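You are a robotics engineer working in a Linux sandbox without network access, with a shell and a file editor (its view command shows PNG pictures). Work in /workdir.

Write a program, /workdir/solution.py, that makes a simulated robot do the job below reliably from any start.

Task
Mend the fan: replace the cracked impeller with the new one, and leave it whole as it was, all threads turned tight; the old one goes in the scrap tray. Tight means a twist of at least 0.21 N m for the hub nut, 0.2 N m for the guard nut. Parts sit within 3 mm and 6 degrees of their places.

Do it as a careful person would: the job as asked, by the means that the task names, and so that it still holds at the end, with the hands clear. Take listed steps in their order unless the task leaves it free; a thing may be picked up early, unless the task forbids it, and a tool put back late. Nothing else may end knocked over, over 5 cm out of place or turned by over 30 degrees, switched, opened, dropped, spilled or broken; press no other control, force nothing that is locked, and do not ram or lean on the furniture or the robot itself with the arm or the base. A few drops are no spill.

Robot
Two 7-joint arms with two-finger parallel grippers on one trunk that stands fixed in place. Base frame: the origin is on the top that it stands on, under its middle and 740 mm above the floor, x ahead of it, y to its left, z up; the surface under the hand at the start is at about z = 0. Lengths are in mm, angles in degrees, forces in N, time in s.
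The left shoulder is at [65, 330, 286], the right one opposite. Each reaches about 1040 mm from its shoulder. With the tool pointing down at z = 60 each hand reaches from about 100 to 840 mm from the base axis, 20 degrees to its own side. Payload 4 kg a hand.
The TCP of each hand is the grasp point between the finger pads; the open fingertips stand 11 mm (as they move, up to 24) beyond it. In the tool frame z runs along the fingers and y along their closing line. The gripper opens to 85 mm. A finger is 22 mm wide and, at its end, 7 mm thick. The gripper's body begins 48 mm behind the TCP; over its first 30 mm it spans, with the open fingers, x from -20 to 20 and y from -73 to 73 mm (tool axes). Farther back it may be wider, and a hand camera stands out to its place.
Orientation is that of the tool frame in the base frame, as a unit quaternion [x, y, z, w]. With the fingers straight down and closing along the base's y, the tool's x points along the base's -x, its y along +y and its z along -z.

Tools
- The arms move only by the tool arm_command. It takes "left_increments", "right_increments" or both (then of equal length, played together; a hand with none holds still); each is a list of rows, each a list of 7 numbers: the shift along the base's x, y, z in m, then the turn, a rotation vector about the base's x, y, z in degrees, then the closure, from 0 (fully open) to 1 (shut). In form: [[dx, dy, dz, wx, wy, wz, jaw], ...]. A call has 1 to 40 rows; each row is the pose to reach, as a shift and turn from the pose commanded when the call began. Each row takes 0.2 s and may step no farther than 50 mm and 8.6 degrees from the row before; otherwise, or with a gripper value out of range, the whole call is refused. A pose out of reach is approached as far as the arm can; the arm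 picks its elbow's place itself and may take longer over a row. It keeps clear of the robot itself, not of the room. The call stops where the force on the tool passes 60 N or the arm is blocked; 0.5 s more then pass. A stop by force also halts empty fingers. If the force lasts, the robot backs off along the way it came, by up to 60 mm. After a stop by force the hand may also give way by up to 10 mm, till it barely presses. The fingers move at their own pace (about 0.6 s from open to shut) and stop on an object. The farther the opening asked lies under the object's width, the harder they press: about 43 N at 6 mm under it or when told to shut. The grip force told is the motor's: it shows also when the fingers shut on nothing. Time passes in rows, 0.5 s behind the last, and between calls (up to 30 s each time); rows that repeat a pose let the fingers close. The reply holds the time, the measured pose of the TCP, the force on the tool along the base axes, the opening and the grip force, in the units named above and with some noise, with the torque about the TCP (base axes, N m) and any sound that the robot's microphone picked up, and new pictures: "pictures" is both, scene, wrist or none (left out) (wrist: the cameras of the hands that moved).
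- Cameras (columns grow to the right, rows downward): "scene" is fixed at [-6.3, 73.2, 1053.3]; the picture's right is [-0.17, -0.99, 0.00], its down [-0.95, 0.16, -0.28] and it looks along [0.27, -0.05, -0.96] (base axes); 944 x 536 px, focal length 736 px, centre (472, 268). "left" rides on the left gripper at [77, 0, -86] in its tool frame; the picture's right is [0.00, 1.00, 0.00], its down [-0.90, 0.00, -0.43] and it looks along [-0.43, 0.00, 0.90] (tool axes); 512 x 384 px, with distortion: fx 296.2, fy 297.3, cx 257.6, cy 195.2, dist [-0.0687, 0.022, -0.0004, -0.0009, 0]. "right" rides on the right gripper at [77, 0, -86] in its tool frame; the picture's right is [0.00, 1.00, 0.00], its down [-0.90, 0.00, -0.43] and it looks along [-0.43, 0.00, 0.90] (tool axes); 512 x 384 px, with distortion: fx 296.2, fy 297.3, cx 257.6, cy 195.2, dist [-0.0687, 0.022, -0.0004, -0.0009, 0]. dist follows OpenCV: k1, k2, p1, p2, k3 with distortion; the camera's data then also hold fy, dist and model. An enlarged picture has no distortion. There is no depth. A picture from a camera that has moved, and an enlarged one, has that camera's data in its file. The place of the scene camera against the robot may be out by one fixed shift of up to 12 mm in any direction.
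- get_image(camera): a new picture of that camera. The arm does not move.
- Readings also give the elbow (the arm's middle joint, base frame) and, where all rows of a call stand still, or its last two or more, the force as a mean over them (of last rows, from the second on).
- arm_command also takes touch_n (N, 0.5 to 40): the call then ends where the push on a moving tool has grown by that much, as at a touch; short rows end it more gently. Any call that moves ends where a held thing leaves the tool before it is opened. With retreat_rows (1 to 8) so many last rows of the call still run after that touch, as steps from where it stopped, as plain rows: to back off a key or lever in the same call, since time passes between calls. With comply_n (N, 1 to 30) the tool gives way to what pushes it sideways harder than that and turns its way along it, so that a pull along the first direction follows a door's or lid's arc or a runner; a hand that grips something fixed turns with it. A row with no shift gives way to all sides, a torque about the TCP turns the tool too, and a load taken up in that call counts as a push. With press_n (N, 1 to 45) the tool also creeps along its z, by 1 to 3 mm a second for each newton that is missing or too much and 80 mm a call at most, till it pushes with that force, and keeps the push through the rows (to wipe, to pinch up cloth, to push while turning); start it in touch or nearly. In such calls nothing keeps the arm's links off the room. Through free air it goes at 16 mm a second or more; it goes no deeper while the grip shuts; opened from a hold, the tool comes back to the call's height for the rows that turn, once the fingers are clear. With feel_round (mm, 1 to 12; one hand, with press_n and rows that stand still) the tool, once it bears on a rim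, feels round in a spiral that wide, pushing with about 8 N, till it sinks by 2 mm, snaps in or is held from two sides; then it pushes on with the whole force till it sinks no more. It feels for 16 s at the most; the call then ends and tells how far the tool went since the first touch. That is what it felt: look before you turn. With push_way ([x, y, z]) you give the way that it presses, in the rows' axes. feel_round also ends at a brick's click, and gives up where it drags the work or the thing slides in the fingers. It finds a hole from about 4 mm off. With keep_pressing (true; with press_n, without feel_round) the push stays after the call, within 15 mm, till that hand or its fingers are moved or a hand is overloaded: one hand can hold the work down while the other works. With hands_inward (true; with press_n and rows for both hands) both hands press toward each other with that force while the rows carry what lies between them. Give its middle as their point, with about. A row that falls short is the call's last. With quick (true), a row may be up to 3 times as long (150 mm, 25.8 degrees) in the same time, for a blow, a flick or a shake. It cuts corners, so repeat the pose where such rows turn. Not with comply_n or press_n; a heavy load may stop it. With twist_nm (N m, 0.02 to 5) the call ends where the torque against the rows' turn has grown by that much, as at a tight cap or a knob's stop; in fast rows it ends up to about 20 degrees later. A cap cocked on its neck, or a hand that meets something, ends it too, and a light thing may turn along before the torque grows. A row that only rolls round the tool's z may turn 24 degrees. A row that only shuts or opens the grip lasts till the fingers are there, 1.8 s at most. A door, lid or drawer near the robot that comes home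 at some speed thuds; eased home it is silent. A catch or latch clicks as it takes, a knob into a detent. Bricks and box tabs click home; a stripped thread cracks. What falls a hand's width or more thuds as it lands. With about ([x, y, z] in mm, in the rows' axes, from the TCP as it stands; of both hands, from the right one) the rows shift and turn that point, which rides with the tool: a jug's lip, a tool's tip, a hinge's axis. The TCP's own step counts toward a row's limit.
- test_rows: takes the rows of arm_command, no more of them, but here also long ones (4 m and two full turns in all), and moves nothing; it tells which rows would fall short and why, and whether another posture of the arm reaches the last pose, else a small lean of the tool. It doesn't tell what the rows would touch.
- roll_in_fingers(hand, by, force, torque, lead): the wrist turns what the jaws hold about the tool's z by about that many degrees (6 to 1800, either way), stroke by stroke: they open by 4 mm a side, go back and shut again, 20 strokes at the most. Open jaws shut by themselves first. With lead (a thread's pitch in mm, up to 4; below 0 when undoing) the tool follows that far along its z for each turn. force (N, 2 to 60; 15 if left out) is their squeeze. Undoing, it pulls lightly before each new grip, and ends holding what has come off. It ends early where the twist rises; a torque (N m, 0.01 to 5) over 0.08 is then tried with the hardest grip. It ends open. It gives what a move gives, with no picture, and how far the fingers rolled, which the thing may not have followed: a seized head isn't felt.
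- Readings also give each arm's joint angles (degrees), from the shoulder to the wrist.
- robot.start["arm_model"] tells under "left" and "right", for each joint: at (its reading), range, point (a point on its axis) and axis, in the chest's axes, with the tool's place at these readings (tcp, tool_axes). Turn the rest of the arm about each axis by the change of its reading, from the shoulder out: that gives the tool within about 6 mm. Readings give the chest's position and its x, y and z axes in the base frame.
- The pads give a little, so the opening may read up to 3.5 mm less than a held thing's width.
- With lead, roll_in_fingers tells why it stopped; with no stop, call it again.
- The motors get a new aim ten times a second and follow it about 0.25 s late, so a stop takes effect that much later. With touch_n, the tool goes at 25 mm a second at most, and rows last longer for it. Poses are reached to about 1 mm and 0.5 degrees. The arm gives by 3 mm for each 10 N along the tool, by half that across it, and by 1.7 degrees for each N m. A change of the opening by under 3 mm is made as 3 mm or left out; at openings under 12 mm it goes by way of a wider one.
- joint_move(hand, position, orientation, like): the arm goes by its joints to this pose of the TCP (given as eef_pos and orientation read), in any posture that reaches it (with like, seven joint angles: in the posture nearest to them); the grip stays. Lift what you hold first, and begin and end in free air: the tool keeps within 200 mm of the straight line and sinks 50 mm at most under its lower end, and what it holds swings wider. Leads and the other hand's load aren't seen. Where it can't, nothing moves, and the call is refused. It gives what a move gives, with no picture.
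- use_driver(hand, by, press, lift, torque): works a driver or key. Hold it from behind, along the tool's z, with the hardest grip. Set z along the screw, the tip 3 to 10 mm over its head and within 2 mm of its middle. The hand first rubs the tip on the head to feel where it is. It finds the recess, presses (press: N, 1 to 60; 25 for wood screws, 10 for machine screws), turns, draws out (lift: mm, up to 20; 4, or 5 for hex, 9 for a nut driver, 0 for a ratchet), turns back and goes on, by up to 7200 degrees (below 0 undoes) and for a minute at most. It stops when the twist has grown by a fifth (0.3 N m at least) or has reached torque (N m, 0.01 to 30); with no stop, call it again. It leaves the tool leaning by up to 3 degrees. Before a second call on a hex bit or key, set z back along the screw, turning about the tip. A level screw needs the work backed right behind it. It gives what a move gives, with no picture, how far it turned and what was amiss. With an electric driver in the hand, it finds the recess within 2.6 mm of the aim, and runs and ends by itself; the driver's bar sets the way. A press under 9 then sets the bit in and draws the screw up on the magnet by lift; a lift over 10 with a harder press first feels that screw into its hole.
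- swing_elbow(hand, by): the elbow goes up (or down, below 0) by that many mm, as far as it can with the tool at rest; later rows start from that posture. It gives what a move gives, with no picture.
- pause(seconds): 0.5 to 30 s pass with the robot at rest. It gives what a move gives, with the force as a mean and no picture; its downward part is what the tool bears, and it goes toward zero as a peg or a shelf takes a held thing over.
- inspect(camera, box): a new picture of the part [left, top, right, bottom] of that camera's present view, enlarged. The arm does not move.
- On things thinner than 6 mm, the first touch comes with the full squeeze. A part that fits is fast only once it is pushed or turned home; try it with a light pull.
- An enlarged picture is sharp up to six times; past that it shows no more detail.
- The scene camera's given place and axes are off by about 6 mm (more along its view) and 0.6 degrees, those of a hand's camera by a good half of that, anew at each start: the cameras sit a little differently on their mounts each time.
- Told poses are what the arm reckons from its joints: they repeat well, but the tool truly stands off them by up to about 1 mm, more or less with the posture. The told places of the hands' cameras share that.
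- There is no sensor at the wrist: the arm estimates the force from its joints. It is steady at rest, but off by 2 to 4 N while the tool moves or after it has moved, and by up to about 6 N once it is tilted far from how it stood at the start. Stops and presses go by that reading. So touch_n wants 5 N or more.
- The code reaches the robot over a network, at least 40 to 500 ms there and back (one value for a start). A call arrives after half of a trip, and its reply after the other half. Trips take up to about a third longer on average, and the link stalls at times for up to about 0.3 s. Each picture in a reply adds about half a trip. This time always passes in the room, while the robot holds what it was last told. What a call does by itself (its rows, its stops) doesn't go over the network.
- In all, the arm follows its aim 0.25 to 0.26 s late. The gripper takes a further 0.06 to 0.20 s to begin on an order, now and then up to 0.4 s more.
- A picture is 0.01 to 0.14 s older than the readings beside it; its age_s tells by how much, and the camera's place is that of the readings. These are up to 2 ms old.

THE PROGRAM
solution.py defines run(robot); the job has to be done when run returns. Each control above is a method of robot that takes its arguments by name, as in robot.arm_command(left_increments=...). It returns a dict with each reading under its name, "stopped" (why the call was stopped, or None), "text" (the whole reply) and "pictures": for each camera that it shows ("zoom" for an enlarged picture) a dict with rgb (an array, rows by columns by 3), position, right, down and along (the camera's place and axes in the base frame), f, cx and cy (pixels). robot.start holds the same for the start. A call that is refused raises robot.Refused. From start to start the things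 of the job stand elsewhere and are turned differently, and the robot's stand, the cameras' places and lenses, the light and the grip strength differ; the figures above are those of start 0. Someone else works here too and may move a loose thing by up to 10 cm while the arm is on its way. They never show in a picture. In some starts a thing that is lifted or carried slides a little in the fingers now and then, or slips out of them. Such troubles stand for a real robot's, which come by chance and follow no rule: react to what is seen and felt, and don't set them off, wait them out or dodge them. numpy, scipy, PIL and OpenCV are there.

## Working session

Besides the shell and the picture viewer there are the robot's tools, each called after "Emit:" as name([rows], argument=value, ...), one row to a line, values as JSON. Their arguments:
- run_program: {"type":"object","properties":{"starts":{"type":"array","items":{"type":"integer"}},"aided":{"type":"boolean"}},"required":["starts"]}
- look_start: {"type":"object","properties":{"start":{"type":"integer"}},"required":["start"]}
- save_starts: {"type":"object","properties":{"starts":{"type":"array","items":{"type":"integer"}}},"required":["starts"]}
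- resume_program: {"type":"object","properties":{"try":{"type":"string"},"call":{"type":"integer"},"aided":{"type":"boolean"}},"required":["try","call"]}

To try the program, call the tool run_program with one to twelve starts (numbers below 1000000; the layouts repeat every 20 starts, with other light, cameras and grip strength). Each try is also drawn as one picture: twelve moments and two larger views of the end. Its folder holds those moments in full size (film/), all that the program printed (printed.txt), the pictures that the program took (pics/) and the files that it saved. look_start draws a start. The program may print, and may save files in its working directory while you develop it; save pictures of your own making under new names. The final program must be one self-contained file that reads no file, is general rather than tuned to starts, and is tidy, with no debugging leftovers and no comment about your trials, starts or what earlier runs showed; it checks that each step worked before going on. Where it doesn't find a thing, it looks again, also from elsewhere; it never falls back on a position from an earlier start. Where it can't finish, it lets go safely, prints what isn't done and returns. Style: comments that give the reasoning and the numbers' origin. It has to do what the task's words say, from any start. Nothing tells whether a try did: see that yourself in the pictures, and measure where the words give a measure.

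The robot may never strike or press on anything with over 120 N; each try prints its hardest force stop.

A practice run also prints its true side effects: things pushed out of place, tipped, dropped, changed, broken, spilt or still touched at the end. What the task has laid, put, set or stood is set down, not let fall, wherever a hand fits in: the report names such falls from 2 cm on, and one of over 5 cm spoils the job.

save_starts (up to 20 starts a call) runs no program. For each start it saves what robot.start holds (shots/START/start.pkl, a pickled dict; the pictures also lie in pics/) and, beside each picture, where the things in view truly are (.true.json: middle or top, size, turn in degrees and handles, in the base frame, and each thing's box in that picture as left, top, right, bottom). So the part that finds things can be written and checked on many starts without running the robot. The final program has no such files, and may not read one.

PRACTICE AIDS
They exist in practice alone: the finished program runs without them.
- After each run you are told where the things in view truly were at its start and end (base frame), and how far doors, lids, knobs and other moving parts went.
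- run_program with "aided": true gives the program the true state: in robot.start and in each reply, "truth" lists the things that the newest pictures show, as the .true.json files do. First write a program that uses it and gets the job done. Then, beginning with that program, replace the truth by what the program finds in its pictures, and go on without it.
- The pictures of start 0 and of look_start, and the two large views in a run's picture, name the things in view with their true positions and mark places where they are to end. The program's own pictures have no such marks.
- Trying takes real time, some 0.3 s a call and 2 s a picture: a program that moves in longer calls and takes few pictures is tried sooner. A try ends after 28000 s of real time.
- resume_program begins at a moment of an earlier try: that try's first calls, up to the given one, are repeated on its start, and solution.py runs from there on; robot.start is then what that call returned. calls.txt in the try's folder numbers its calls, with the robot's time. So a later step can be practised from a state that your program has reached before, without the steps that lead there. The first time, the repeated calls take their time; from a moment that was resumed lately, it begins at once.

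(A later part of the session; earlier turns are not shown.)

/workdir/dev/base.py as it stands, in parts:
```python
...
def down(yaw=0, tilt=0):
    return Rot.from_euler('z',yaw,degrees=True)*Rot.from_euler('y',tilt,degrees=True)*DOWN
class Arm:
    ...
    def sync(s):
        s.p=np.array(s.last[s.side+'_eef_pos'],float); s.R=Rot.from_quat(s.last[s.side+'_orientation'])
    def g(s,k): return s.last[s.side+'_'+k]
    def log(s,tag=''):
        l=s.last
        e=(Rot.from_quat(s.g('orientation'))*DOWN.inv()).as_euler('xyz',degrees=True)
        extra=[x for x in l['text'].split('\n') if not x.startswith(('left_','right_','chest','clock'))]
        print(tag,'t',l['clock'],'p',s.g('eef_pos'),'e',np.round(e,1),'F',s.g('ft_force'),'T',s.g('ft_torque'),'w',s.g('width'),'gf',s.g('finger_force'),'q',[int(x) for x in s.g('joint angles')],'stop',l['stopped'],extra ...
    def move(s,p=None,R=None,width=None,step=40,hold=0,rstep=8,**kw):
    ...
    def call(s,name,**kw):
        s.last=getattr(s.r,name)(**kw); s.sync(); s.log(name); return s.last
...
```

Emit:
run_program(starts=[4], aided=true)

```text
start 4: the program ran to its end; ended at 10 s after 11 calls; force stops 0; side effects: none; picture: runs/002_start4/film.png
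truly, at the start (base frame, mm): new impeller middle [194.0, -154.0, 14.0], turned -158.0 degrees; clamp collar middle [325.0, 80.0, 67.0], turned -90.0 degrees; fan guard middle [325.0, 80.0, 111.0], turned -90.0 degrees; hub nut middle [325.0, 80.0, 79.0], turned -90.0 degrees; guard nut middle [325.0, 180.0, 113.0], turned -90.0 degrees; guard nut middle [325.0, -20.0, 113.0], turned -90.0 degrees; cracked impeller middle [325.0, 78.0, 48.0], turned -90.0 degrees; fan scrap top [345.0, 325.0, 4.0], turned -98.0 degrees; freezer fan leaflet middle [590.0, -41.0, 133.0], turned -81.0 degrees; scrap tray middle [345.0, 325.0, 14.0], turned -98.0 degrees; round punch middle [414.0, 533.0, 21.0], turned -90.0 degrees; square punch middle [476.0, 533.0, 21.0], turned -90.0 degrees; round mould middle [330.0, 518.0, 10.0], turned -78.0 degrees; square punch middle [414.0, 595.0, 21.0], turned -90.0 degrees; round punch middle [476.0, 595.0, 21.0], turned -90.0 degrees; square mould middle [250.0, 517.0, 10.0], turned -78.0 degrees
truly, at the end (base frame, mm): new impeller middle [194.0, -154.0, 14.0], turned -158.0 degrees; clamp collar middle [325.0, 80.0, 67.0], turned -90.0 degrees; fan guard middle [325.0, 80.0, 111.0], turned -90.0 degrees; hub nut middle [325.0, 80.0, 79.0], turned -90.0 degrees; guard nut middle [325.0, 180.0, 113.0], turned -90.0 degrees; guard nut middle [325.0, -20.0, 113.0], turned -90.0 degrees; cracked impeller middle [325.0, 78.0, 48.0], turned -90.0 degrees; fan scrap top [345.0, 325.0, 4.0], turned -98.0 degrees; freezer fan leaflet middle [590.0, -41.0, 133.0], turned -81.0 degrees; scrap tray middle [345.0, 325.0, 14.0], turned -98.0 degrees; round mould middle [330.0, 518.0, 10.0], turned -78.0 degrees; square mould middle [250.0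, 517.0, 10.0], turned -78.0 degrees; round punch middle [414.0, 533.0, 21.0], turned -90.0 degrees; square punch middle [476.0, 533.0, 21.0], turned -90.0 degrees; square mould middle [330.0, 595.0, 10.0], turned -99.0 degrees; square punch middle [414.0, 595.0, 21.0], turned -90.0 degrees
aw': -90.0, 'tilt': 0, 'foot_top_z': [72.0, 87.0]}, {'name': 'guard nut', 'centre': [325.0, 180.0, 113.0], 'size': [26.0, 26.0, 16.0], 'yaw': -90.0, 'tilt': 0, 'foot_top_z': [105.0, 121.0]}, {'name': 'guard nut', 'centre': [325.0, -20.0, 113.0], 'size': [26.0, 26.0, 16.0], 'yaw': -90.0, 'tilt': 0, 'foot_top_z': [105.0, 121.0]}, {'name': 'cracked impeller', 'centre': [325.0, 78.0, 48.0], 'size': [144.0, 148.0, 28.0], 'yaw': -90.0, 'tilt': 0, 'foot_top_z': [34.0, 62.0]}, {'name': 'fan scrap', 'top': [345.0, 325.0, 4.0], 'size': [184.0, 184.0], 'yaw': -98.0}, {'name': 'freezer fan leaflet', 'centre': [590.0, -41.0, 133.0], 'size': [420.0, 193.0, 265.0], 'yaw': -81.0, 'tilt': 0, 'foot_top_z': [0.0, 265.0]}, {'name': 'scrap tray', 'centre': [345.0, 325.0, 14.0], 'size': [190.0, 190.0, 28.0], 'yaw': -98.0, 'tilt': 0, 'foot_top_z': [0.0, 28.0]}, {'name': 'round mould', 'centre': [330.0, 518.0, 10.0], 'size': [44.0, 44.0, 20.0], 'yaw': -78.0, 'tilt': 0, 'foot_top_z': [0.0, 20.0]}, {'name': 'square mould', 'centre': [250.0, 517.0, 10.0], 'size': [42.0, 42.0, 20.0], 'yaw': -78.0, 'tilt': 0, 'foot_top_z': [0.0, 20.0]}, {'name': 'round punch', 'centre': [414.0, 533.0, 21.0], 'size': [38.0, 38.0, 38.0], 'yaw': -90.0, 'tilt': 0, 'foot_top_z': [2.0, 40.0]}, {'name': 'square punch', 'centre': [476.0, 533.0, 21.0], 'size': [36.0, 36.0, 38.0], 'yaw': -90.0, 'tilt': 0, 'foot_top_z': [2.0, 40.0]}, {'name': 'square mould', 'centre': [330.0, 595.0, 10.0], 'size': [42.0, 42.0, 20.0], 'yaw': -99.0, 'tilt': 0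, 'foot_top_z': [0.0, 20.0]}, {'name': 'square punch', 'centre': [414.0, 595.0, 21.0], 'size': [36.0, 36.0, 38.0], 'yaw': -90.0, 'tilt': 0, 'foot_top_z': [2.0, 40.0]}]
clock: 9.5
left_eef_pos: [300.6, 399.9, 379.5]
left_orientation: [-0.001, 1.0, 0.001, 0.001]
left_ft_force: [0.2, 0.2, 0.5]
left_mean force: [0.12, 0.28, 0.45]
left_ft_torque: [0.07, 0.03, 0.08]
left_width: 85.3
left_finger_force: 0.1
left_joint angles: [92.7, -41.9, 49.5, 102.3, 31.9, 105.5, 137.6]
left_elbow: [81.1, 606.9, 601.9]
right_eef_pos: [325.0, -20.1, 159.5]
right_orientation: [0.0, 1.0, 0.0, 0.0]
right_ft_force: [1.1, -0.3, 0.6]
right_mean force: [0.83, -0.31, -0.5]
right_ft_torque: [0.0, 0.1, 0.01]
right_width: 85.3
right_finger_force: 0.1
right_joint angles: [41.3, 24.1, -10.8, 106.4, 5.7, 50.1, 125.1]
right_elbow: [192.0, -220.9, 669.9]
right joints allow a turn about the tool's z of: [360.0, -110.0]
chest position: [0.1, -0.2, 285.7]
chest axes: [[1.0, 0.0, 0.0], [0.0, 1.0, 0.0], [0.0, 0.0, 1.0]]
```

```bash
cd /workdir; ls -R runs/002_start4; cat runs/002_start4/calls.txt | cut -c1-250; cut -c1-500 runs/002_start4/printed.txt | grep -v -E "^(left_|right_|chest|\[)"
```

```text
runs/002_start4:
calls.txt
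film
film.png
pics
printed.txt
solution.py

runs/002_start4/film:
00_0s.png
01_0s.png
02_0s.png
03_7s.png
04_7s.png
05_7s.png
06_7s.png
07_7s.png
08_7s.png
09_10s.png
10_10s.png
11_10s.png

runs/002_start4/pics:
000_left.json
000_left.png
000_right.json
000_right.png
000_scene.json
000_scene.png
001_zoom.json
001_zoom.png
004_right.json
004_right.png
005_zoom.json
005_zoom.png
008_right.json
008_right.png
009_zoom.json
009_zoom.png
011_right.json
011_right.png
012_zoom.json
012_zoom.png
1 0.1 s inspect
2 2.0 s arm_command
3 3.7 s arm_command
4 4.0 s get_image
5 4.3 s inspect
6 6.8 s arm_command
7 7.1 s get_image
8 7.5 s inspect
9 9.5 s arm_command
10 9.8 s get_image
11 10.1 s inspect
1.91 times; it has an f, cx and cy of its own {'position': array([-190.7,  537. ,  831.3]), 'right': array([-0.6458, -0.7635,  0.    ]), 'down': array([-0.5631,  0.4763, -0.6754]), 'along': array([ 0.5156, -0.4362, -0.7375]), 'f': 1389.9, 'cx': 533.3, 'cy': 513.0, 'age_s': 0.066, 'rgb': (536, 944, 3)}
move t 2.0 p [300.2, 400.3, 379.4] e [ 0.1 -0.2  0.1] F [0.1, 0.3, 0.5] T [0.06, 0.02, 0.09] w 85.3 gf 0.2 q [92, -42, 49, 102, 32, 105, 137] stop None ["left joints allow a turn about the tool's z of: [50.0, -360.0]"]
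move t 3.7 p [400.0, -39.8, 299.8] e [ -0.1 -20.1   0.4] F [0.4, -0.6, 3.2] T [0.21, 0.14, 0.08] w 85.3 gf 0.0 q [43, 11, -9, 99, 20, 58, 119] stop None ["right joints allow a turn about the tool's z of: [360.0, -60.0]"]
taken
1.54 times; it has an f, cx and cy of its own {'position': array([297.7, -39.3, 353. ]), 'right': array([-0.0031,  1.    , -0.0024]), 'down': array([0.7002, 0.0039, 0.7139]), 'along': array([ 7.139e-01,  5.000e-04, -7.002e-01]), 'f': 455.1, 'cx': 251.3, 'cy': 312.5, 'age_s': 0.018, 'rgb': (384, 512, 3)}
move t 6.8 p [340.0, 79.7, 259.9] e [ 0.  24.9  0.1] F [0.5, -1.6, -1.3] T [0.1, 0.19, -0.11] w 85.3 gf 0.2 q [37, 41, -16, 61, -8, 94, 129] stop None ["right joints allow a turn about the tool's z of: [330.0, -90.0]"]
move t 9.5 p [325.0, -20.1, 159.5] e [0. 0. 0.] F [1.1, -0.3, 0.6] T [0.0, 0.1, 0.01] w 85.3 gf 0.1 q [41, 24, -10, 106, 5, 50, 125] stop None ["right joints allow a turn about the tool's z of: [360.0, -110.0]"]
3.18 times; it has an f, cx and cy of its own {'position': array([247.1, -19.2, 244.5]), 'right': array([ 0.0014,  1.    , -0.002 ]), 'down': array([ 9.035e-01, -5.000e-04,  4.286e-01]), 'along': array([ 0.4286, -0.0024, -0.9035]), 'f': 943.0, 'cx': 260.9, 'cy': 80.1, 'age_s': 0.02, 'rgb': (384, 512, 3)}
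clock: 9.5
right joints allow a turn about the tool's z of: [360.0, -110.0]
```

```bash
cd /workdir; cat > dev/mont.py <<'EOF'
import sys,cv2,numpy as np,os
def mont(files,out,cols=3,size=(512,384)):
    ims=[]
    for f in files:
        im=cv2.imread(f) if isinstance(f,str) else f
        s=min(size[0]/im.shape[1],size[1]/im.shape[0])
        im=cv2.resize(im,None,fx=s,fy=s,interpolation=cv2.INTER_AREA if s<1 else cv2.INTER_CUBIC)
        c=np.zeros((size[1],size[0],3),np.uint8); c[:im.shape[0],:im.shape[1]]=im[:size[1],:size[0]]
        if isinstance(f,str): cv2.putText(c,f.split('/')[-3][:12]+' '+os.path.basename(f)[:-4] if f.count('/')>=2 else f,(4,14),0,0.45,(0,255,0),1)
        ims.append(c)
    while len(ims)%cols: ims.append(ims[0]*0)
    cv2.imwrite(out,np.vstack([np.hstack(ims[i:i+cols]) for i in range(0,len(ims),cols)]))
if __name__=='__main__':
    w=int(sys.argv[2]); mont(sys.argv[3:],'tmp/m.jpg',int(sys.argv[1]),(w,w*3//4))
EOF
python3 dev/mont.py 3 512 runs/002_start4/pics/{004,005,008,009,011,012}*.png
```

```text
(no output)
```

View /workdir/tmp/m.jpg

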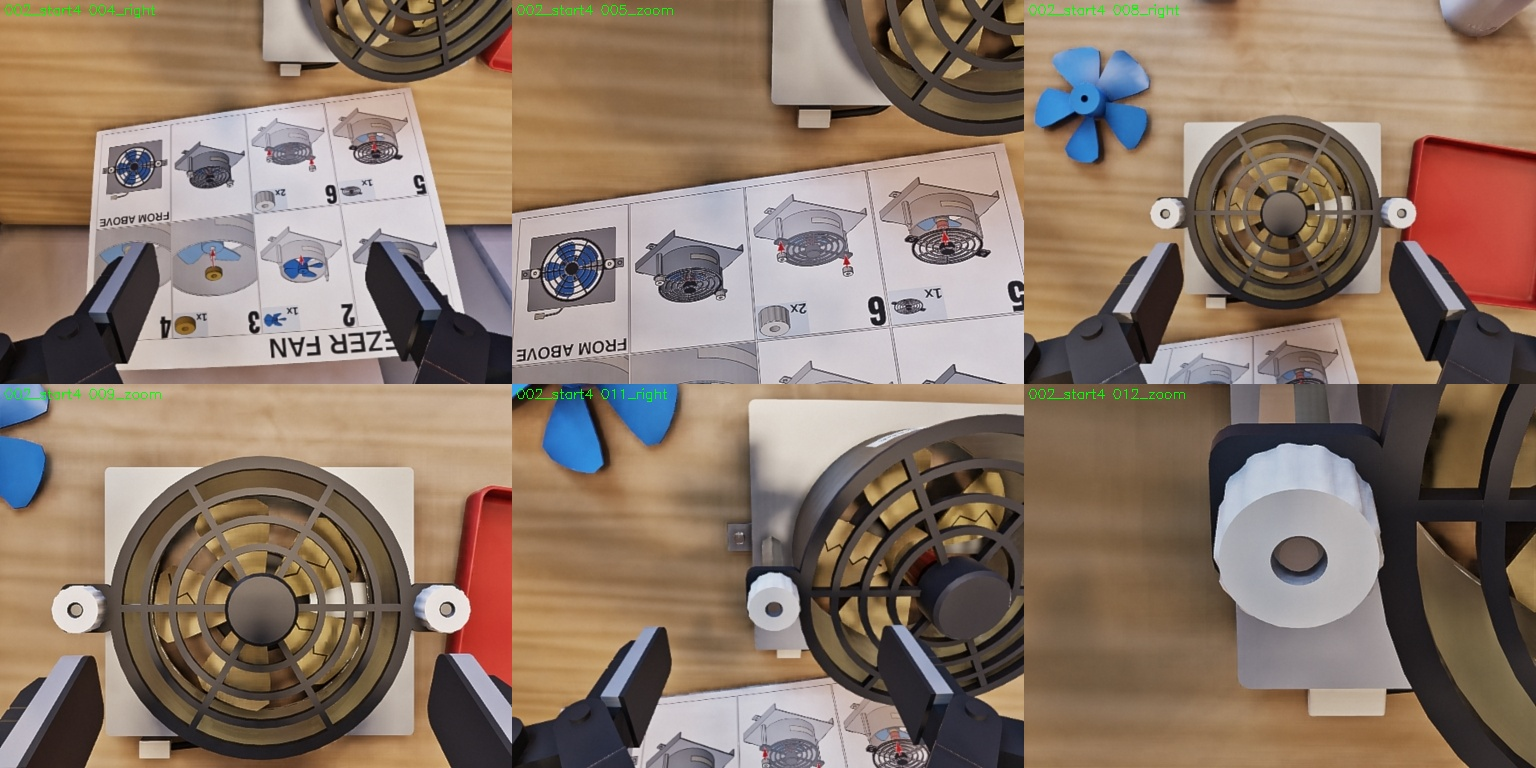

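View /workdir/runs/002_start4/pics/001_zoom.png

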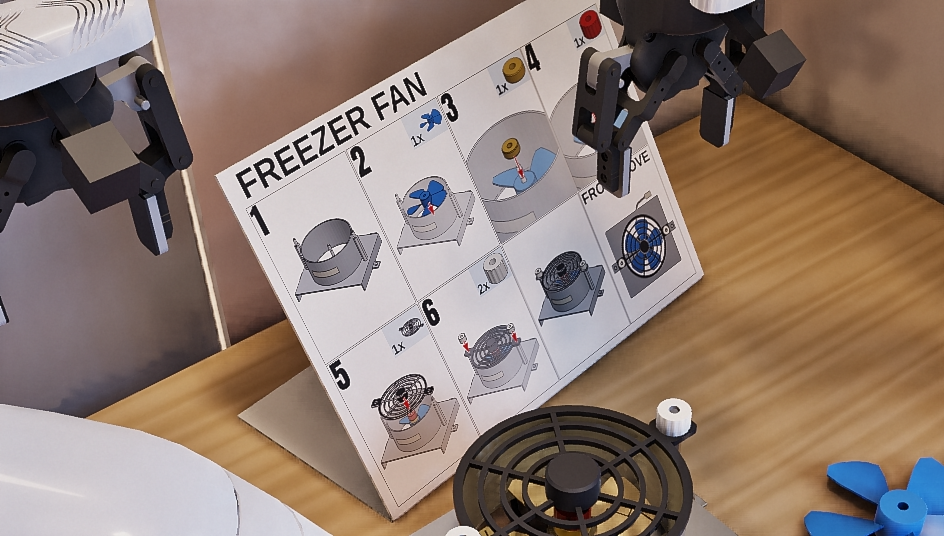

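```bash
cd /workdir; cat > dev/p2.py <<'EOF'
def T(robot,*names,cam='right'):
    r=robot.get_image(camera=cam)
    for t in r['truth']:
        if t['name'] in names: print('   TRUE',t['name'],t['centre'],t['yaw'],t['tilt'],t['foot_top_z'])
def run(robot):
    a=Arm(robot,'right'); b=Arm(robot,'left')
    b.move([300,400,380])
    a.move([300,-200,300])
    robot.inspect(camera='scene',box=[430,0,570,130])
    a.move([194,-154,100],down(0,25),hold=1)
    robot.get_image(camera='right')
    a.move([227,-154,100],down(0,25),hold=1)
    robot.inspect(camera='right',box=[196,150,316,240])
    a.move([330,-180,100],down(),width=0,hold=2)
    a.move([330,-180,35],hold=2)
    a.move([330,-180,10],step=2,touch_n=6)
    a.call('pause',seconds=0.5)
    a.move([330,-180,200],width=45)
    a.move([325,-20,200])
    a.move([325,-20,133],hold=2)
    T(robot,'guard nut')
    a.move(width=20,hold=3)
    T(robot,'guard nut')
    for i in range(4):
        a.call('roll_in_fingers',hand='right',by=-360,force=40,lead=-1.5)
        T(robot,'guard nut')
EOF
cat dev/base.py dev/p2.py > solution.py
```

```text
(no output)
```

Emit:
run_program(starts=[4], aided=true)

```text
start 4: the program ran to its end; ended at 186 s after 25 calls; force stops 0; side effects: none; picture: runs/003_start4/film.png
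truly, at the start (base frame, mm): new impeller middle [194.0, -154.0, 14.0], turned -158.0 degrees; clamp collar middle [325.0, 80.0, 67.0], turned -90.0 degrees; fan guard middle [325.0, 80.0, 111.0], turned -90.0 degrees; hub nut middle [325.0, 80.0, 79.0], turned -90.0 degrees; guard nut middle [325.0, 180.0, 113.0], turned -90.0 degrees; guard nut middle [325.0, -20.0, 113.0], turned -90.0 degrees; cracked impeller middle [325.0, 78.0, 48.0], turned -90.0 degrees; fan scrap top [345.0, 325.0, 4.0], turned -98.0 degrees; freezer fan leaflet middle [590.0, -41.0, 133.0], turned -81.0 degrees; scrap tray middle [345.0, 325.0, 14.0], turned -98.0 degrees; round punch middle [414.0, 533.0, 21.0], turned -90.0 degrees; square punch middle [476.0, 533.0, 21.0], turned -90.0 degrees; round mould middle [330.0, 518.0, 10.0], turned -78.0 degrees; square punch middle [414.0, 595.0, 21.0], turned -90.0 degrees; round punch middle [476.0, 595.0, 21.0], turned -90.0 degrees; square mould middle [250.0, 517.0, 10.0], turned -78.0 degrees
truly, at the end (base frame, mm): new impeller middle [194.0, -154.0, 14.0], turned -158.0 degrees; clamp collar middle [325.0, 80.0, 67.0], turned -90.0 degrees; fan guard middle [325.0, 80.0, 111.0], turned -90.0 degrees; hub nut middle [325.0, 80.0, 79.0], turned -90.0 degrees; guard nut middle [325.0, 180.0, 113.0], turned -90.0 degrees; guard nut middle [325.0, -20.0, 118.0], turned -87.0 degrees; cracked impeller middle [325.0, 78.0, 48.0], turned -90.0 degrees; fan scrap top [345.0, 325.0, 4.0], turned -98.0 degrees; freezer fan leaflet middle [590.0, -41.0, 133.0], turned -81.0 degrees; scrap tray middle [345.0, 325.0, 14.0], turned -98.0 degrees; round mould middle [330.0, 518.0, 10.0], turned -78.0 degrees; square mould middle [250.0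, 517.0, 10.0], turned -78.0 degrees; round punch middle [414.0, 533.0, 21.0], turned -90.0 degrees; square punch middle [476.0, 533.0, 21.0], turned -90.0 degrees; square mould middle [330.0, 595.0, 10.0], turned -99.0 degrees; square punch middle [414.0, 595.0, 21.0], turned -90.0 degrees
2.6 q [28, 33, 0, 132, 1, 14, 149] stop None []
move t 16.9 p [330.2, -180.9, 201.1] e [-0.  -0.1  0.1] F [2.0, -0.5, 1.6] T [0.08, 0.28, -0.03] w 45.1 gf 0.1 q [24, 8, -4, 119, 0, 52, 150] stop None ["right joints allow a turn about the tool's z of: [360.0, -30.0]"]
move t 18.6 p [325.3, -20.1, 199.7] e [-0.2  0.1  0.1] F [0.0, 0.7, 0.4] T [-0.07, -0.07, 0.05] w 45.1 gf 0.1 q [43, 20, -8, 102, 3, 57, 127] stop None ["right joints allow a turn about the tool's z of: [360.0, -110.0]"]
move t 20.1 p [325.2, -20.8, 133.1] e [-0.1  0.1  0.1] F [1.0, -0.6, 0.9] T [0.09, 0.22, 0.05] w 45.1 gf 0.1 q [44, 26, -6, 108, 3, 45, 127] stop None ["right joints allow a turn about the tool's z of: [360.0, -110.0]"]
   TRUE guard nut [325.0, 180.0, 113.0] -90.0 0 [105.0, 121.0]
   TRUE guard nut [325.0, -20.0, 113.0] -90.0 0 [105.0, 121.0]
move t 22.4 p [325.5, -19.8, 133.3] e [ 0.1 -0.   0.1] F [2.5, 1.4, 1.5] T [0.18, 0.2, 0.15] w 26.0 gf 25.1 q [44, 26, -6, 108, 3, 45, 127] stop None ["right joints allow a turn about the tool's z of: [360.0, -110.0]"]
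   TRUE guard nut [325.0, 180.0, 113.0] -90.0 0 [105.0, 121.0]
   TRUE guard nut [325.0, -20.0, 113.0] -90.0 0 [105.0, 121.0]
roll_in_fingers t 69.3 p [324.2, -19.8, 134.0] e [ 0.  -0.2 -0.6] F [1.6, -0.8, 2.2] T [0.14, 0.41, 0.0] w 38.9 gf 0.1 q [17, 34, -47, 107, 32, 51, 98] stop None ['fingers rolled: -360.0', 'strokes: 5']
   TRUE guard nut [325.0, 180.0, 113.0] -90.0 0 [105.0, 121.0]
   TRUE guard nut [325.0, -20.0, 114.0] -90.0 0 [106.0, 122.0]
roll_in_fingers t 107.9 p [325.4, -20.0, 135.8] e [ 0.7 -0.3 -0.3] F [1.4, 0.6, 1.5] T [-0.02, 0.17, 0.01] w 38.9 gf 0.0 q [15, 35, -49, 108, 33, 51, 98] stop None ['fingers rolled: -360.0', 'strokes: 4']
   TRUE guard nut [325.0, 180.0, 113.0] -90.0 0 [105.0, 121.0]
   TRUE guard nut [325.0, -20.0, 115.0] -90.0 0 [107.0, 123.0]
roll_in_fingers t 146.7 p [325.1, -20.3, 137.2] e [ 1.3 -0.3 -0. ] F [1.6, -0.8, 1.5] T [0.2, 0.33, 0.07] w 38.9 gf 0.1 q [13, 35, -51, 108, 34, 52, 97] stop None ['fingers rolled: -360.0', 'strokes: 4']
   TRUE guard nut [325.0, 180.0, 113.0] -90.0 0 [105.0, 121.0]
   TRUE guard nut [325.0, -20.0, 117.0] -89.0 0 [109.0, 125.0]
roll_in_fingers t 185.5 p [324.7, -20.3, 138.5] e [ 1.7 -0.2  0.1] F [0.9, -0.4, 0.9] T [0.0, 0.08, 0.11] w 38.9 gf 0.1 q [13, 35, -51, 108, 34, 51, 98] stop None ['fingers rolled: -360.0', 'strokes: 4']
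   TRUE guard nut [325.0, 180.0, 113.0] -90.0 0 [105.0, 121.0]
   TRUE guard nut [325.0, -20.0, 118.0] -87.0 0 [110.0, 126.0]
```

```bash
cd /workdir; head -12 runs/003_start4/printed.txt | cut -c1-330; ls runs/003_start4/pics | grep png; python3 dev/mont.py 3 512 $(ls runs/003_start4/pics/*.png | sed -n '4,8p;12p')
```

```text
move t 1.6 p [299.7, 399.9, 379.6] e [ 0.1 -0.2  0.1] F [-0.1, 0.0, 0.2] T [0.1, -0.01, 0.05] w 85.3 gf 0.2 q [92, -42, 49, 102, 31, 105, 137] stop None ["left joints allow a turn about the tool's z of: [50.0, -360.0]"]
move t 3.5 p [299.5, -200.2, 300.0] e [ 0.1 -0.2 -0.1] F [0.6, -0.8, 1.3] T [0.25, 0.08, 0.01] w 85.3 gf 0.1 q [22, -3, -4, 111, 0, 72, 152] stop None ["right joints allow a turn about the tool's z of: [330.0, -20.0]"]
move t 6.0 p [193.3, -153.8, 99.9] e [-0.2 24.7  0.1] F [-0.1, -1.7, -0.5] T [0.11, 0.22, -0.04] w 85.3 gf 0.1 q [27, 26, -8, 128, -13, 46, 156] stop None ["right joints allow a turn about the tool's z of: [360.0, -130.0]"]
move t 7.5 p [226.8, -154.0, 99.6] e [-0.1 24.7  0.1] F [0.4, -0.9, -1.2] T [-0.02, 0.19, -0.04] w 85.3 gf 0.0 q [24, 28, -7, 123, -11, 50, 157] stop None ["right joints allow a turn about the tool's z of: [360.0, -120.0]"]
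move t 9.8 p [330.2, -179.9, 100.0] e [0.  0.  0.1] F [1.3, -1.9, 0.7] T [0.24, 0.19, 0.01] w 0.0 gf 33.1 q [29, 20, 0, 128, 0, 30, 151] stop None ["right joints allow a turn about the tool's z of: [360.0, -100.0]"]
move t 11.4 p [329.6, -179.6, 34.8] e [-0.1  0.1  0.1] F [0.9, -1.1, 0.0] T [0.22, 0.15, 0.02] w 0.0 gf 32.4 q [28, 31, 0, 131, 0, 16, 150] stop None ["right joints allow a turn about the tool's z of: [360.0, -100.0]"]
move t 13.8 p [329.8, -179.5, 23.7] e [-0.1  0.   0.1] F [0.5, -1.2, 0.3] T [0.16, 0.08, -0.04] w 0.0 gf 32.2 q [28, 33, 0, 132, 1, 14, 149] stop stopped in row 9 (right hand): the force on the tool changed by as much as was asked; the commanded pose now lies on the row's line, as far along as the tool got ["right joints allow a
pause t 15.1 p [329.7, -179.5, 23.7] e [-0.1  0.   0.1] F [0.5, -1.1, 0.1] T [0.15, 0.08, -0.04] w 0.0 gf 32.6 q [28, 33, 0, 132, 1, 14, 149] stop None []
move t 16.9 p [330.2, -180.9, 201.1] e [-0.  -0.1  0.1] F [2.0, -0.5, 1.6] T [0.08, 0.28, -0.03] w 45.1 gf 0.1 q [24, 8, -4, 119, 0, 52, 150] stop None ["right joints allow a turn about the tool's z of: [360.0, -30.0]"]
move t 18.6 p [325.3, -20.1, 199.7] e [-0.2  0.1  0.1] F [0.0, 0.7, 0.4] T [-0.07, -0.07, 0.05] w 45.1 gf 0.1 q [43, 20, -8, 102, 3, 57, 127] stop None ["right joints allow a turn about the tool's z of: [360.0, -110.0]"]
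move t 20.1 p [325.2, -20.8, 133.1] e [-0.1  0.1  0.1] F [1.0, -0.6, 0.9] T [0.09, 0.22, 0.05] w 45.1 gf 0.1 q [44, 26, -6, 108, 3, 45, 127] stop None ["right joints allow a turn about the tool's z of: [360.0, -110.0]"]
   TRUE guard nut [325.0, 180.0, 113.0] -90.0 0 [105.0, 121.0]
000_left.png
000_right.png
000_scene.png
003_zoom.png
006_right.png
008_zoom.png
018_right.png
021_right.png
024_right.png
027_right.png
030_right.png
033_right.png
```

View /workdir/tmp/m.jpg

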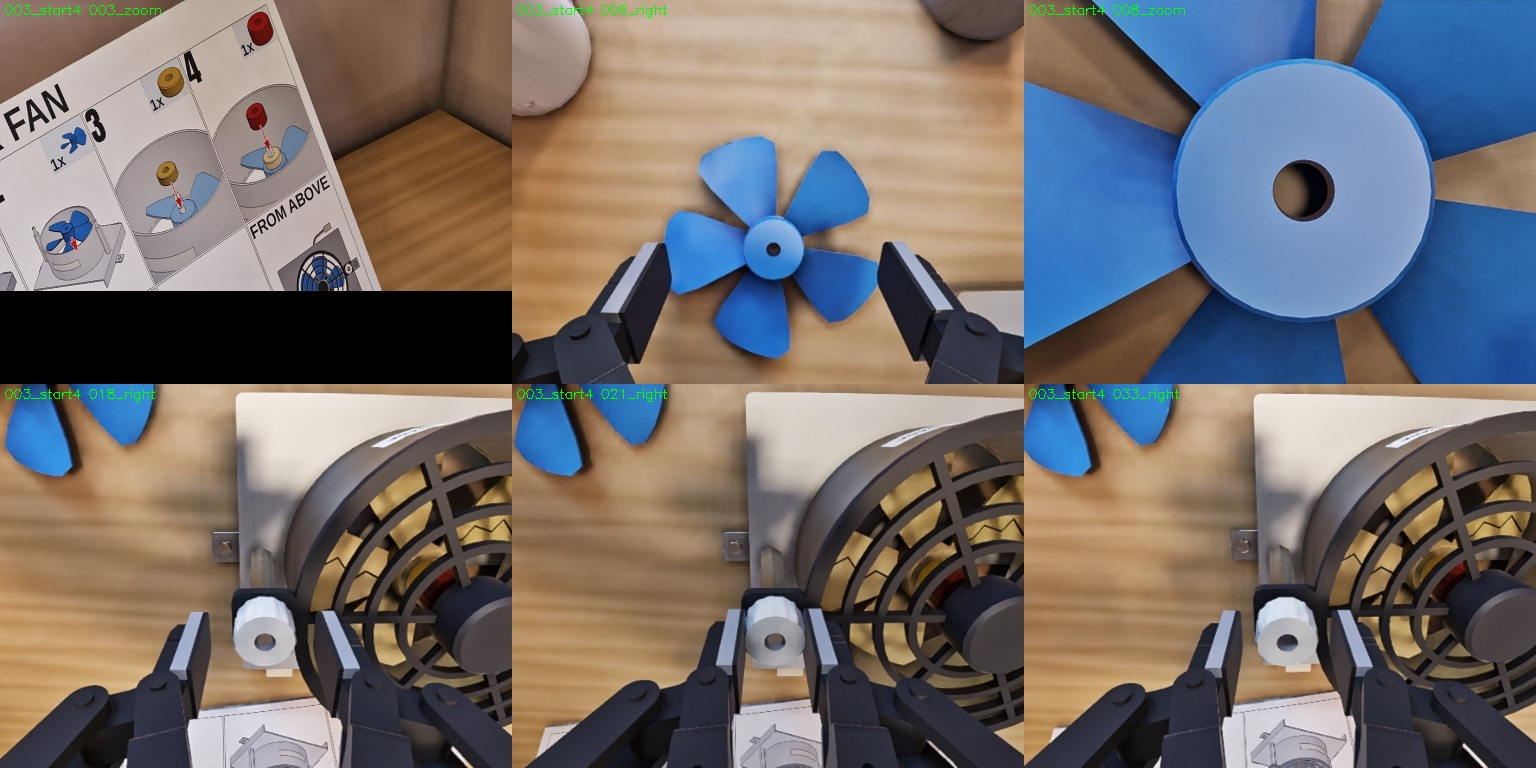

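```bash
cd /workdir; cat >> dev/base.py <<'EOF'
def T(robot,*names,cam='right'):
    r=robot.get_image(camera=cam)
    for t in r['truth']:
        if t['name'] in names: print('   TRUE',t['name'],t['centre'],t['yaw'],t['tilt'],t['foot_top_z'])
def rows(a,rs,tag='rows',**kw):
    # rs: list of (dz, yaw, width)
    rr=[[0,0,float(z)/1000,0,0,float(y),float(np.clip(1-w/85,0,1))] for z,y,w in rs]
    a.last=a.r.arm_command(**{a.side+'_increments':rr},**kw)
    a.jaw=rr[-1][6]
    if a.last['stopped'] or 'press_n' in kw: a.sync()
    else:
        a.p=a.p+[0,0,rs[-1][0]]; a.R=Rot.from_euler('z',rs[-1][1],degrees=True)*a.R
    a.log(tag)
def spin(a,deg,w,dz=0,per=23.5,hold=0,**kw):
    n=int(np.ceil(abs(deg)/per))
    rs=[(dz*k/n,deg*k/n,w) for k in range(1,n+1)]
    rows(a,rs+[rs[-1]]*hold,'spin',**kw)
EOF
sed -i "s/extra=\[x for x in l\['text'\].split('\\\\n') if not x.startswith(('left_','right_','chest','clock'))\]/extra=[x for x in l['text'].split('\\\\n') if not x.startswith(('left','right','chest','clock','stopped'))]/" dev/base.py; grep -n extra= dev/base.py
cat > dev/p3.py <<'EOF'
def run(robot):
    a=Arm(robot,'right'); b=Arm(robot,'left')
    b.move([300,400,380])
    a.move([325,-20,200],width=40)
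    a.move([325,-20,133],down(),hold=2)
    spin(a,-150-a.g('joint angles')[6],40)
    for i in range(14):
        rows(a,[(0,0,18)],'grip')
        spin(a,300,18,dz=1.25*300/360,hold=3)
        z=a.g('eef_pos')[2]; f=a.g('ft_force')[2]
        rows(a,[(2.5,0,18)]*4,'pull')
        print('   PULL dz',a.g('eef_pos')[2]-z,'df',a.g('ft_force')[2]-f)
        T(robot,'guard nut')
        if a.g('ft_force')[2]-f>-3 and i>3: break
        rows(a,[(-2.5,0,18),(-2.5,0,36)],'open')
        spin(a,-300,36)
    a.move(a.p+[0,0,20],step=2,touch_n=10)
    T(robot,'guard nut')
    a.move(a.p+[30,0,0],step=5,touch_n=10)
    robot.inspect(camera='right',box=[176,150,336,290])
EOF
cat dev/base.py dev/p3.py > solution.py
```

```text
15:        extra=[x for x in l['text'].split('\n') if not x.startswith(('left','right','chest','clock','stopped'))]
```

Emit:
run_program(starts=[4], aided=true)

```text
start 4: the program ran to its end; ended at 125 s after 54 calls; force stops 0; side effects: fan nut is still touched; picture: runs/004_start4/film.png
truly, at the start (base frame, mm): new impeller middle [194.0, -154.0, 14.0], turned -158.0 degrees; clamp collar middle [325.0, 80.0, 67.0], turned -90.0 degrees; fan guard middle [325.0, 80.0, 111.0], turned -90.0 degrees; hub nut middle [325.0, 80.0, 79.0], turned -90.0 degrees; guard nut middle [325.0, 180.0, 113.0], turned -90.0 degrees; guard nut middle [325.0, -20.0, 113.0], turned -90.0 degrees; cracked impeller middle [325.0, 78.0, 48.0], turned -90.0 degrees; fan scrap top [345.0, 325.0, 4.0], turned -98.0 degrees; freezer fan leaflet middle [590.0, -41.0, 133.0], turned -81.0 degrees; scrap tray middle [345.0, 325.0, 14.0], turned -98.0 degrees; round punch middle [414.0, 533.0, 21.0], turned -90.0 degrees; square punch middle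 [476.0, 533.0, 21.0], turned -90.0 degrees; round mould middle [330.0, 518.0, 10.0], turned -78.0 degrees; square punch middle [414.0, 595.0, 21.0], turned -90.0 degrees; round punch middle [476.0, 595.0, 21.0], turned -90.0 degrees; square mould middle [250.0, 517.0, 10.0], turned -78.0 degrees
truly, at the end (base frame, mm): new impeller middle [194.0, -154.0, 14.0], turned -158.0 degrees; clamp collar middle [325.0, 80.0, 67.0], turned -90.0 degrees; fan guard middle [325.0, 80.0, 111.0], turned -90.0 degrees; hub nut middle [325.0, 80.0, 79.0], turned -90.0 degrees; guard nut middle [325.0, 180.0, 113.0], turned -90.0 degrees; guard nut middle [356.0, -20.0, 144.0], turned 152.0 degrees; cracked impeller middle [325.0, 78.0, 48.0], turned -90.0 degrees; fan scrap top [345.0, 325.0, 4.0], turned -98.0 degrees; freezer fan leaflet middle [590.0, -41.0, 133.0], turned -81.0 degrees; scrap tray middle [345.0, 325.0, 14.0], turned -98.0 degrees; round mould middle [330.0, 518.0, 10.0], turned -78.0 degrees; square mould middle [250.0, 517.0, 10.0], turned -78.0 degrees; round punch middle [414.0, 533.0, 21.0], turned -90.0 degrees; square punch middle [476.0, 533.0, 21.0], turned -90.0 degrees; square mould middle [330.0, 595.0, 10.0], turned -99.0 degrees; square punch middle [414.0, 595.0, 21.0], turned -90.0 degrees
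op None []
   PULL dz 0.0 df -5.5
   TRUE guard nut [325.0, 180.0, 113.0] -90.0 0 [105.0, 121.0]
   TRUE guard nut [325.0, -20.0, 119.0] -89.0 0 [111.0, 127.0]
open t 91.4 p [325.1, -19.9, 139.1] e [ 0.1 -0.  25.8] F [0.9, 0.1, 0.7] T [0.11, 0.18, 0.04] w 35.7 gf 0.0 q [4, 55, -81, 106, 57, 73, 101] stop None []
spin t 96.2 p [325.1, -19.8, 139.0] e [-0.2  0.2 86. ] F [-0.8, -0.9, 0.3] T [0.22, -0.11, -0.07] w 35.7 gf 0.2 q [97, 51, 84, 110, -54, 72, -89] stop None []
grip t 97.6 p [324.9, -20.1, 138.9] e [-0.1  0.1 86.1] F [-1.3, -0.3, 0.4] T [0.07, -0.17, -0.05] w 26.0 gf 33.5 q [97, 51, 83, 110, -53, 72, -89] stop None []
spin t 102.8 p [324.5, -19.9, 140.1] e [-0.1 -0.3 25.7] F [-0.6, -0.6, 0.7] T [0.13, 0.04, 0.05] w 25.6 gf 33.9 q [4, 58, -86, 107, 61, 78, 98] stop None []
pull t 104.3 p [324.5, -19.9, 140.1] e [-0.1 -0.3 25.7] F [0.2, 0.0, -5.3] T [0.13, 0.0, 0.05] w 25.6 gf 34.2 q [4, 58, -86, 107, 61, 78, 98] stop None []
   PULL dz 0.0 df -6.0
   TRUE guard nut [325.0, 180.0, 113.0] -90.0 0 [105.0, 121.0]
   TRUE guard nut [325.0, -20.0, 120.0] -148.0 0 [112.0, 128.0]
open t 106.4 p [324.5, -19.9, 140.2] e [-0.1 -0.3 25.7] F [0.2, -0.7, 0.7] T [0.1, 0.0, 0.03] w 35.7 gf 0.0 q [4, 58, -86, 107, 61, 78, 98] stop None []
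spin t 111.1 p [324.9, -19.6, 139.8] e [-0.2 -0.1 86. ] F [1.2, -1.3, -0.3] T [0.3, 0.13, 0.04] w 35.7 gf 0.1 q [98, 53, 86, 110, -55, 75, -87] stop None []
grip t 112.2 p [324.9, -20.2, 139.9] e [-0.2 -0.1 86. ] F [0.1, -1.4, -0.4] T [0.08, 0.01, 0.05] w 25.6 gf 33.8 q [98, 53, 86, 110, -55, 75, -87] stop None []
spin t 117.3 p [324.8, -20.2, 140.7] e [-0.  -0.1 25.8] F [-0.2, -1.2, 0.9] T [0.19, 0.12, 0.13] w 25.6 gf 33.2 q [4, 59, -86, 106, 61, 78, 98] stop None []
pull t 118.9 p [324.8, -20.2, 143.3] e [-0.  -0.1 25.8] F [0.4, -0.7, 1.0] T [0.08, 0.02, 0.05] w 25.6 gf 33.9 q [4, 59, -86, 106, 60, 78, 98] stop None []
   PULL dz 2.6000000000000227 df 0.09999999999999998
   TRUE guard nut [325.0, 180.0, 113.0] -90.0 0 [105.0, 121.0]
   TRUE guard nut [325.0, -20.0, 124.0] 152.0 2 [115.0, 132.0]
move t 122.0 p [325.0, -19.6, 163.5] e [-0.  -0.1 25.8] F [-0.2, -2.5, 1.3] T [0.41, -0.03, -0.09] w 25.6 gf 33.9 q [3, 57, -88, 104, 58, 80, 100] stop None []
   TRUE guard nut [325.0, 180.0, 113.0] -90.0 0 [105.0, 121.0]
   TRUE guard nut [326.0, -20.0, 144.0] 152.0 2 [135.0, 152.0]
move t 124.3 p [355.7, -20.2, 163.1] e [-0.  -0.1 25.8] F [-0.2, -0.7, 0.3] T [0.11, 0.12, 0.07] w 25.6 gf 33.3 q [2, 58, -87, 101, 59, 82, 105] stop None []
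```

```bash
cd /workdir; grep -v "180.0, 113" runs/004_start4/printed.txt | cut -c1-230 | sed 's/stop None \[\]//; s/, / /g'
```

```text
move t 1.6 p [299.7 399.9 379.6] e [ 0.1 -0.2  0.1] F [-0.1 0.0 0.2] T [0.1 -0.01 0.05] w 85.3 gf 0.2 q [92 -42 49 102 31 105 137] 
move t 3.1 p [324.6 -19.5 199.8] e [-0.1 -0.2 -0.1] F [0.4 -0.4 0.6] T [0.15 0.12 0.0] w 39.7 gf 0.1 q [40 20 -12 102 5 57 125] 
move t 4.7 p [324.7 -19.9 132.8] e [ 0.  -0.2 -0.1] F [1.4 -2.2 -0.4] T [0.35 0.23 0.03] w 39.7 gf 0.2 q [42 26 -10 108 6 45 124] 
spin t 9.3 p [325.0 -19.7 133.2] e [-0.2 -0.2 85.7] F [1.8 -1.6 1.5] T [0.29 0.24 0.01] w 39.7 gf 0.0 q [98 54 87 110 -57 75 -86] 
grip t 10.7 p [324.9 -20.0 132.9] e [ 0.1 -0.1 85.9] F [1.2 -1.6 0.8] T [0.24 -0.08 -0.04] w 26.0 gf 33.9 q [97 54 86 110 -57 75 -86] 
spin t 15.9 p [324.4 -20.1 133.8] e [-0.1 -0.2 25.7] F [-0.8 -1.1 2.4] T [0.19 0.01 0.05] w 26.0 gf 33.6 q [4 54 -80 107 57 72 101] 
pull t 17.5 p [324.5 -20.2 133.8] e [ 0.1 -0.2 25.5] F [0.4 -0.1 -4.0] T [0.09 0.02 0.0] w 26.0 gf 34.1 q [4 54 -80 107 57 72 101] 
   PULL dz 0.0 df -6.4
   TRUE guard nut [325.0 -20.0 114.0] -151.0 0 [106.0 122.0]
open t 19.1 p [324.5 -20.1 133.9] e [ 0.1 -0.2 26.1] F [0.2 -0.6 1.7] T [0.05 0.0 0.01] w 35.7 gf 0.1 q [4 54 -80 107 57 72 102] 
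spin t 23.8 p [325.2 -19.6 134.4] e [-0.2  0.1 85.9] F [0.3 -0.4 1.7] T [0.04 0.1 -0.06] w 35.7 gf 0.1 q [97 50 82 110 -53 71 -90] 
grip t 25.2 p [324.9 -19.9 134.1] e [-0.   0.2 86.1] F [-0.4 -0.5 1.3] T [0.06 0.02 -0.05] w 26.0 gf 34.2 q [97 50 82 110 -53 71 -90] 
spin t 30.4 p [324.5 -20.2 135.2] e [-0.1 -0.3 26. ] F [-2.4 -0.9 2.4] T [0.13 -0.17 -0.14] w 26.0 gf 33.5 q [4 58 -84 107 60 76 99] 
pull t 31.9 p [324.5 -20.2 135.3] e [-0.1 -0.3 26. ] F [-1.2 -0.5 -3.7] T [0.19 -0.17 -0.14] w 26.0 gf 33.6 q [4 58 -84 107 60 76 99] 
   PULL dz 0.10000000000002274 df -6.1
   TRUE guard nut [325.0 -20.0 115.0] 150.0 0 [107.0 123.0]
open t 33.6 p [324.5 -20.2 135.4] e [-0.1 -0.3 26. ] F [-0.8 -1.4 2.6] T [0.2 -0.1 -0.09] w 35.7 gf 0.1 q [4 58 -84 107 60 76 99] 
spin t 38.2 p [324.7 -20.1 135.3] e [-0.3 -0.  85.9] F [0.3 -1.1 1.6] T [0.24 0.01 -0.05] w 35.7 gf 0.0 q [98 52 85 110 -55 73 -88] 
grip t 39.5 p [324.9 -19.6 134.4] e [-0.2 -0.  86.1] F [0.2 -1.4 1.9] T [0.25 0.13 -0.08] w 26.0 gf 34.3 q [97 52 85 110 -55 73 -88] 
spin t 44.7 p [324.8 -20.0 135.6] e [-0.  -0.1 26. ] F [-0.8 -1.6 1.2] T [0.27 -0.05 -0.09] w 26.0 gf 33.8 q [4 58 -84 107 60 77 99] 
pull t 46.2 p [324.8 -20.0 135.6] e [-0.  -0.1 26. ] F [0.1 -0.2 -7.8] T [0.24 -0.05 -0.1] w 26.0 gf 33.7 q [4 58 -84 107 60 77 99] 
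   PULL dz 0.0 df -9.0
   TRUE guard nut [325.0 -20.0 116.0] 90.0 0 [108.0 124.0]
open t 48.1 p [324.8 -20.0 135.7] e [-0.  -0.1 26. ] F [-0.4 -0.8 0.7] T [0.06 -0.05 -0.05] w 35.7 gf 0.1 q [4 58 -84 107 60 76 99] 
spin t 52.9 p [325.0 -19.6 135.7] e [-0.2  0.1 85.8] F [-0.1 -0.2 1.3] T [-0.06 0.05 -0.04] w 35.7 gf 0.0 q [97 51 83 110 -54 72 -89] 
grip t 54.2 p [325.1 -19.7 135.7] e [-0.1  0.1 85.9] F [0.2 -0.2 1.3] T [-0.1 0.1 -0.05] w 26.0 gf 34.0 q [97 51 83 110 -54 72 -89] 
spin t 59.5 p [324.8 -19.9 136.6] e [-0.1 -0.1 25.9] F [-0.7 -0.1 0.8] T [-0.08 0.16 0.04] w 26.0 gf 33.3 q [4 55 -81 107 57 73 101] 
pull t 61.0 p [324.8 -20.0 136.6] e [-0.1 -0.1 25.9] F [0.3 0.8 -5.2] T [-0.1 0.15 0.04] w 26.0 gf 33.8 q [4 54 -81 107 57 73 101] 
   PULL dz 0.0 df -6.0
   TRUE guard nut [325.0 -20.0 117.0] 30.0 0 [109.0 125.0]
open t 62.7 p [324.9 -19.9 136.8] e [-0.2 -0.2 25.9] F [0.6 -0.5 0.8] T [0.09 0.13 -0.01] w 35.7 gf 0.0 q [4 54 -81 107 57 73 101] 
spin t 67.3 p [324.9 -19.5 136.6] e [-0.3 -0.  85.8] F [1.5 -0.4 1.7] T [0.18 0.23 0.02] w 35.7 gf 0.1 q [98 53 86 110 -55 74 -88] 
grip t 68.5 p [324.9 -20.0 136.3] e [-0.2 -0.  85.9] F [1.9 -0.5 2.1] T [0.14 0.29 0.0] w 26.0 gf 33.6 q [98 53 86 110 -55 74 -87] 
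spin t 73.7 p [324.4 -19.8 137.5] e [-0.2 -0.1 25.9] F [-0.4 0.0 1.2] T [-0.04 0.19 -0.08] w 26.0 gf 33.1 q [4 55 -81 106 57 73 101] 
pull t 75.2 p [324.4 -19.8 137.5] e [-0.2 -0.1 25.8] F [1.0 1.3 -7.4] T [-0.06 0.13 -0.09] w 26.0 gf 33.7 q [4 55 -81 106 57 73 101] 
   PULL dz 0.0 df -8.6
   TRUE guard nut [325.0 -20.0 118.0] -29.0 0 [110.0 126.0]
open t 77.0 p [324.5 -19.8 137.7] e [-0.2 -0.1 25.8] F [0.5 -2.3 1.6] T [0.41 0.12 0.07] w 35.7 gf 0.1 q [4 55 -81 106 57 73 101] 
spin t 81.6 p [325.1 -19.7 137.8] e [-0.2  0.1 85.9] F [0.1 -0.3 0.1] T [0.08 0.04 -0.03] w 35.7 gf 0.0 q [98 52 85 110 -55 74 -88] 
grip t 82.9 p [324.9 -19.4 137.8] e [ 0.  -0.2 85.9] F [-0.1 -0.8 -0.6] T [0.04 -0.15 -0.05] w 26.0 gf 33.6 q [97 52 85 110 -55 74 -88] 
spin t 88.2 p [324.9 -20.0 138.9] e [-0.  -0.1 25.9] F [-0.3 0.3 1.6] T [0.08 0.12 0.04] w 26.0 gf 33.4 q [4 55 -81 106 58 73 101] 
pull t 89.7 p [325.0 -20.0 138.9] e [ 0.1 -0.  25.8] F [1.2 0.6 -3.9] T [0.12 0.21 0.01] w 26.0 gf 34.5 q [4 55 -81 106 57 73 101] 
   PULL dz 0.0 df -5.5
   TRUE guard nut [325.0 -20.0 119.0] -89.0 0 [111.0 127.0]
open t 91.4 p [325.1 -19.9 139.1] e [ 0.1 -0.  25.8] F [0.9 0.1 0.7] T [0.11 0.18 0.04] w 35.7 gf 0.0 q [4 55 -81 106 57 73 101] 
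spin t 96.2 p [325.1 -19.8 139.0] e [-0.2  0.2 86. ] F [-0.8 -0.9 0.3] T [0.22 -0.11 -0.07] w 35.7 gf 0.2 q [97 51 84 110 -54 72 -89] 
grip t 97.6 p [324.9 -20.1 138.9] e [-0.1  0.1 86.1] F [-1.3 -0.3 0.4] T [0.07 -0.17 -0.05] w 26.0 gf 33.5 q [97 51 83 110 -53 72 -89] 
spin t 102.8 p [324.5 -19.9 140.1] e [-0.1 -0.3 25.7] F [-0.6 -0.6 0.7] T [0.13 0.04 0.05] w 25.6 gf 33.9 q [4 58 -86 107 61 78 98] 
pull t 104.3 p [324.5 -19.9 140.1] e [-0.1 -0.3 25.7] F [0.2 0.0 -5.3] T [0.13 0.0 0.05] w 25.6 gf 34.2 q [4 58 -86 107 61 78 98] 
   PULL dz 0.0 df -6.0
   TRUE guard nut [325.0 -20.0 120.0] -148.0 0 [112.0 128.0]
open t 106.4 p [324.5 -19.9 140.2] e [-0.1 -0.3 25.7] F [0.2 -0.7 0.7] T [0.1 0.0 0.03] w 35.7 gf 0.0 q [4 58 -86 107 61 78 98] 
spin t 111.1 p [324.9 -19.6 139.8] e [-0.2 -0.1 86. ] F [1.2 -1.3 -0.3] T [0.3 0.13 0.04] w 35.7 gf 0.1 q [98 53 86 110 -55 75 -87] 
grip t 112.2 p [324.9 -20.2 139.9] e [-0.2 -0.1 86. ] F [0.1 -1.4 -0.4] T [0.08 0.01 0.05] w 25.6 gf 33.8 q [98 53 86 110 -55 75 -87] 
spin t 117.3 p [324.8 -20.2 140.7] e [-0.  -0.1 25.8] F [-0.2 -1.2 0.9] T [0.19 0.12 0.13] w 25.6 gf 33.2 q [4 59 -86 106 61 78 98] 
pull t 118.9 p [324.8 -20.2 143.3] e [-0.  -0.1 25.8] F [0.4 -0.7 1.0] T [0.08 0.02 0.05] w 25.6 gf 33.9 q [4 59 -86 106 60 78 98] 
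   PULL dz 2.6000000000000227 df 0.09999999999999998
   TRUE guard nut [325.0 -20.0 124.0] 152.0 2 [115.0 132.0]
move t 122.0 p [325.0 -19.6 163.5] e [-0.  -0.1 25.8] F [-0.2 -2.5 1.3] T [0.41 -0.03 -0.09] w 25.6 gf 33.9 q [3 57 -88 104 58 80 100] 
   TRUE guard nut [326.0 -20.0 144.0] 152.0 2 [135.0 152.0]
move t 124.3 p [355.7 -20.2 163.1] e [-0.  -0.1 25.8] F [-0.2 -0.7 0.3] T [0.11 0.12 0.07] w 25.6 gf 33.3 q [2 58 -87 101 59 82 105] 
```

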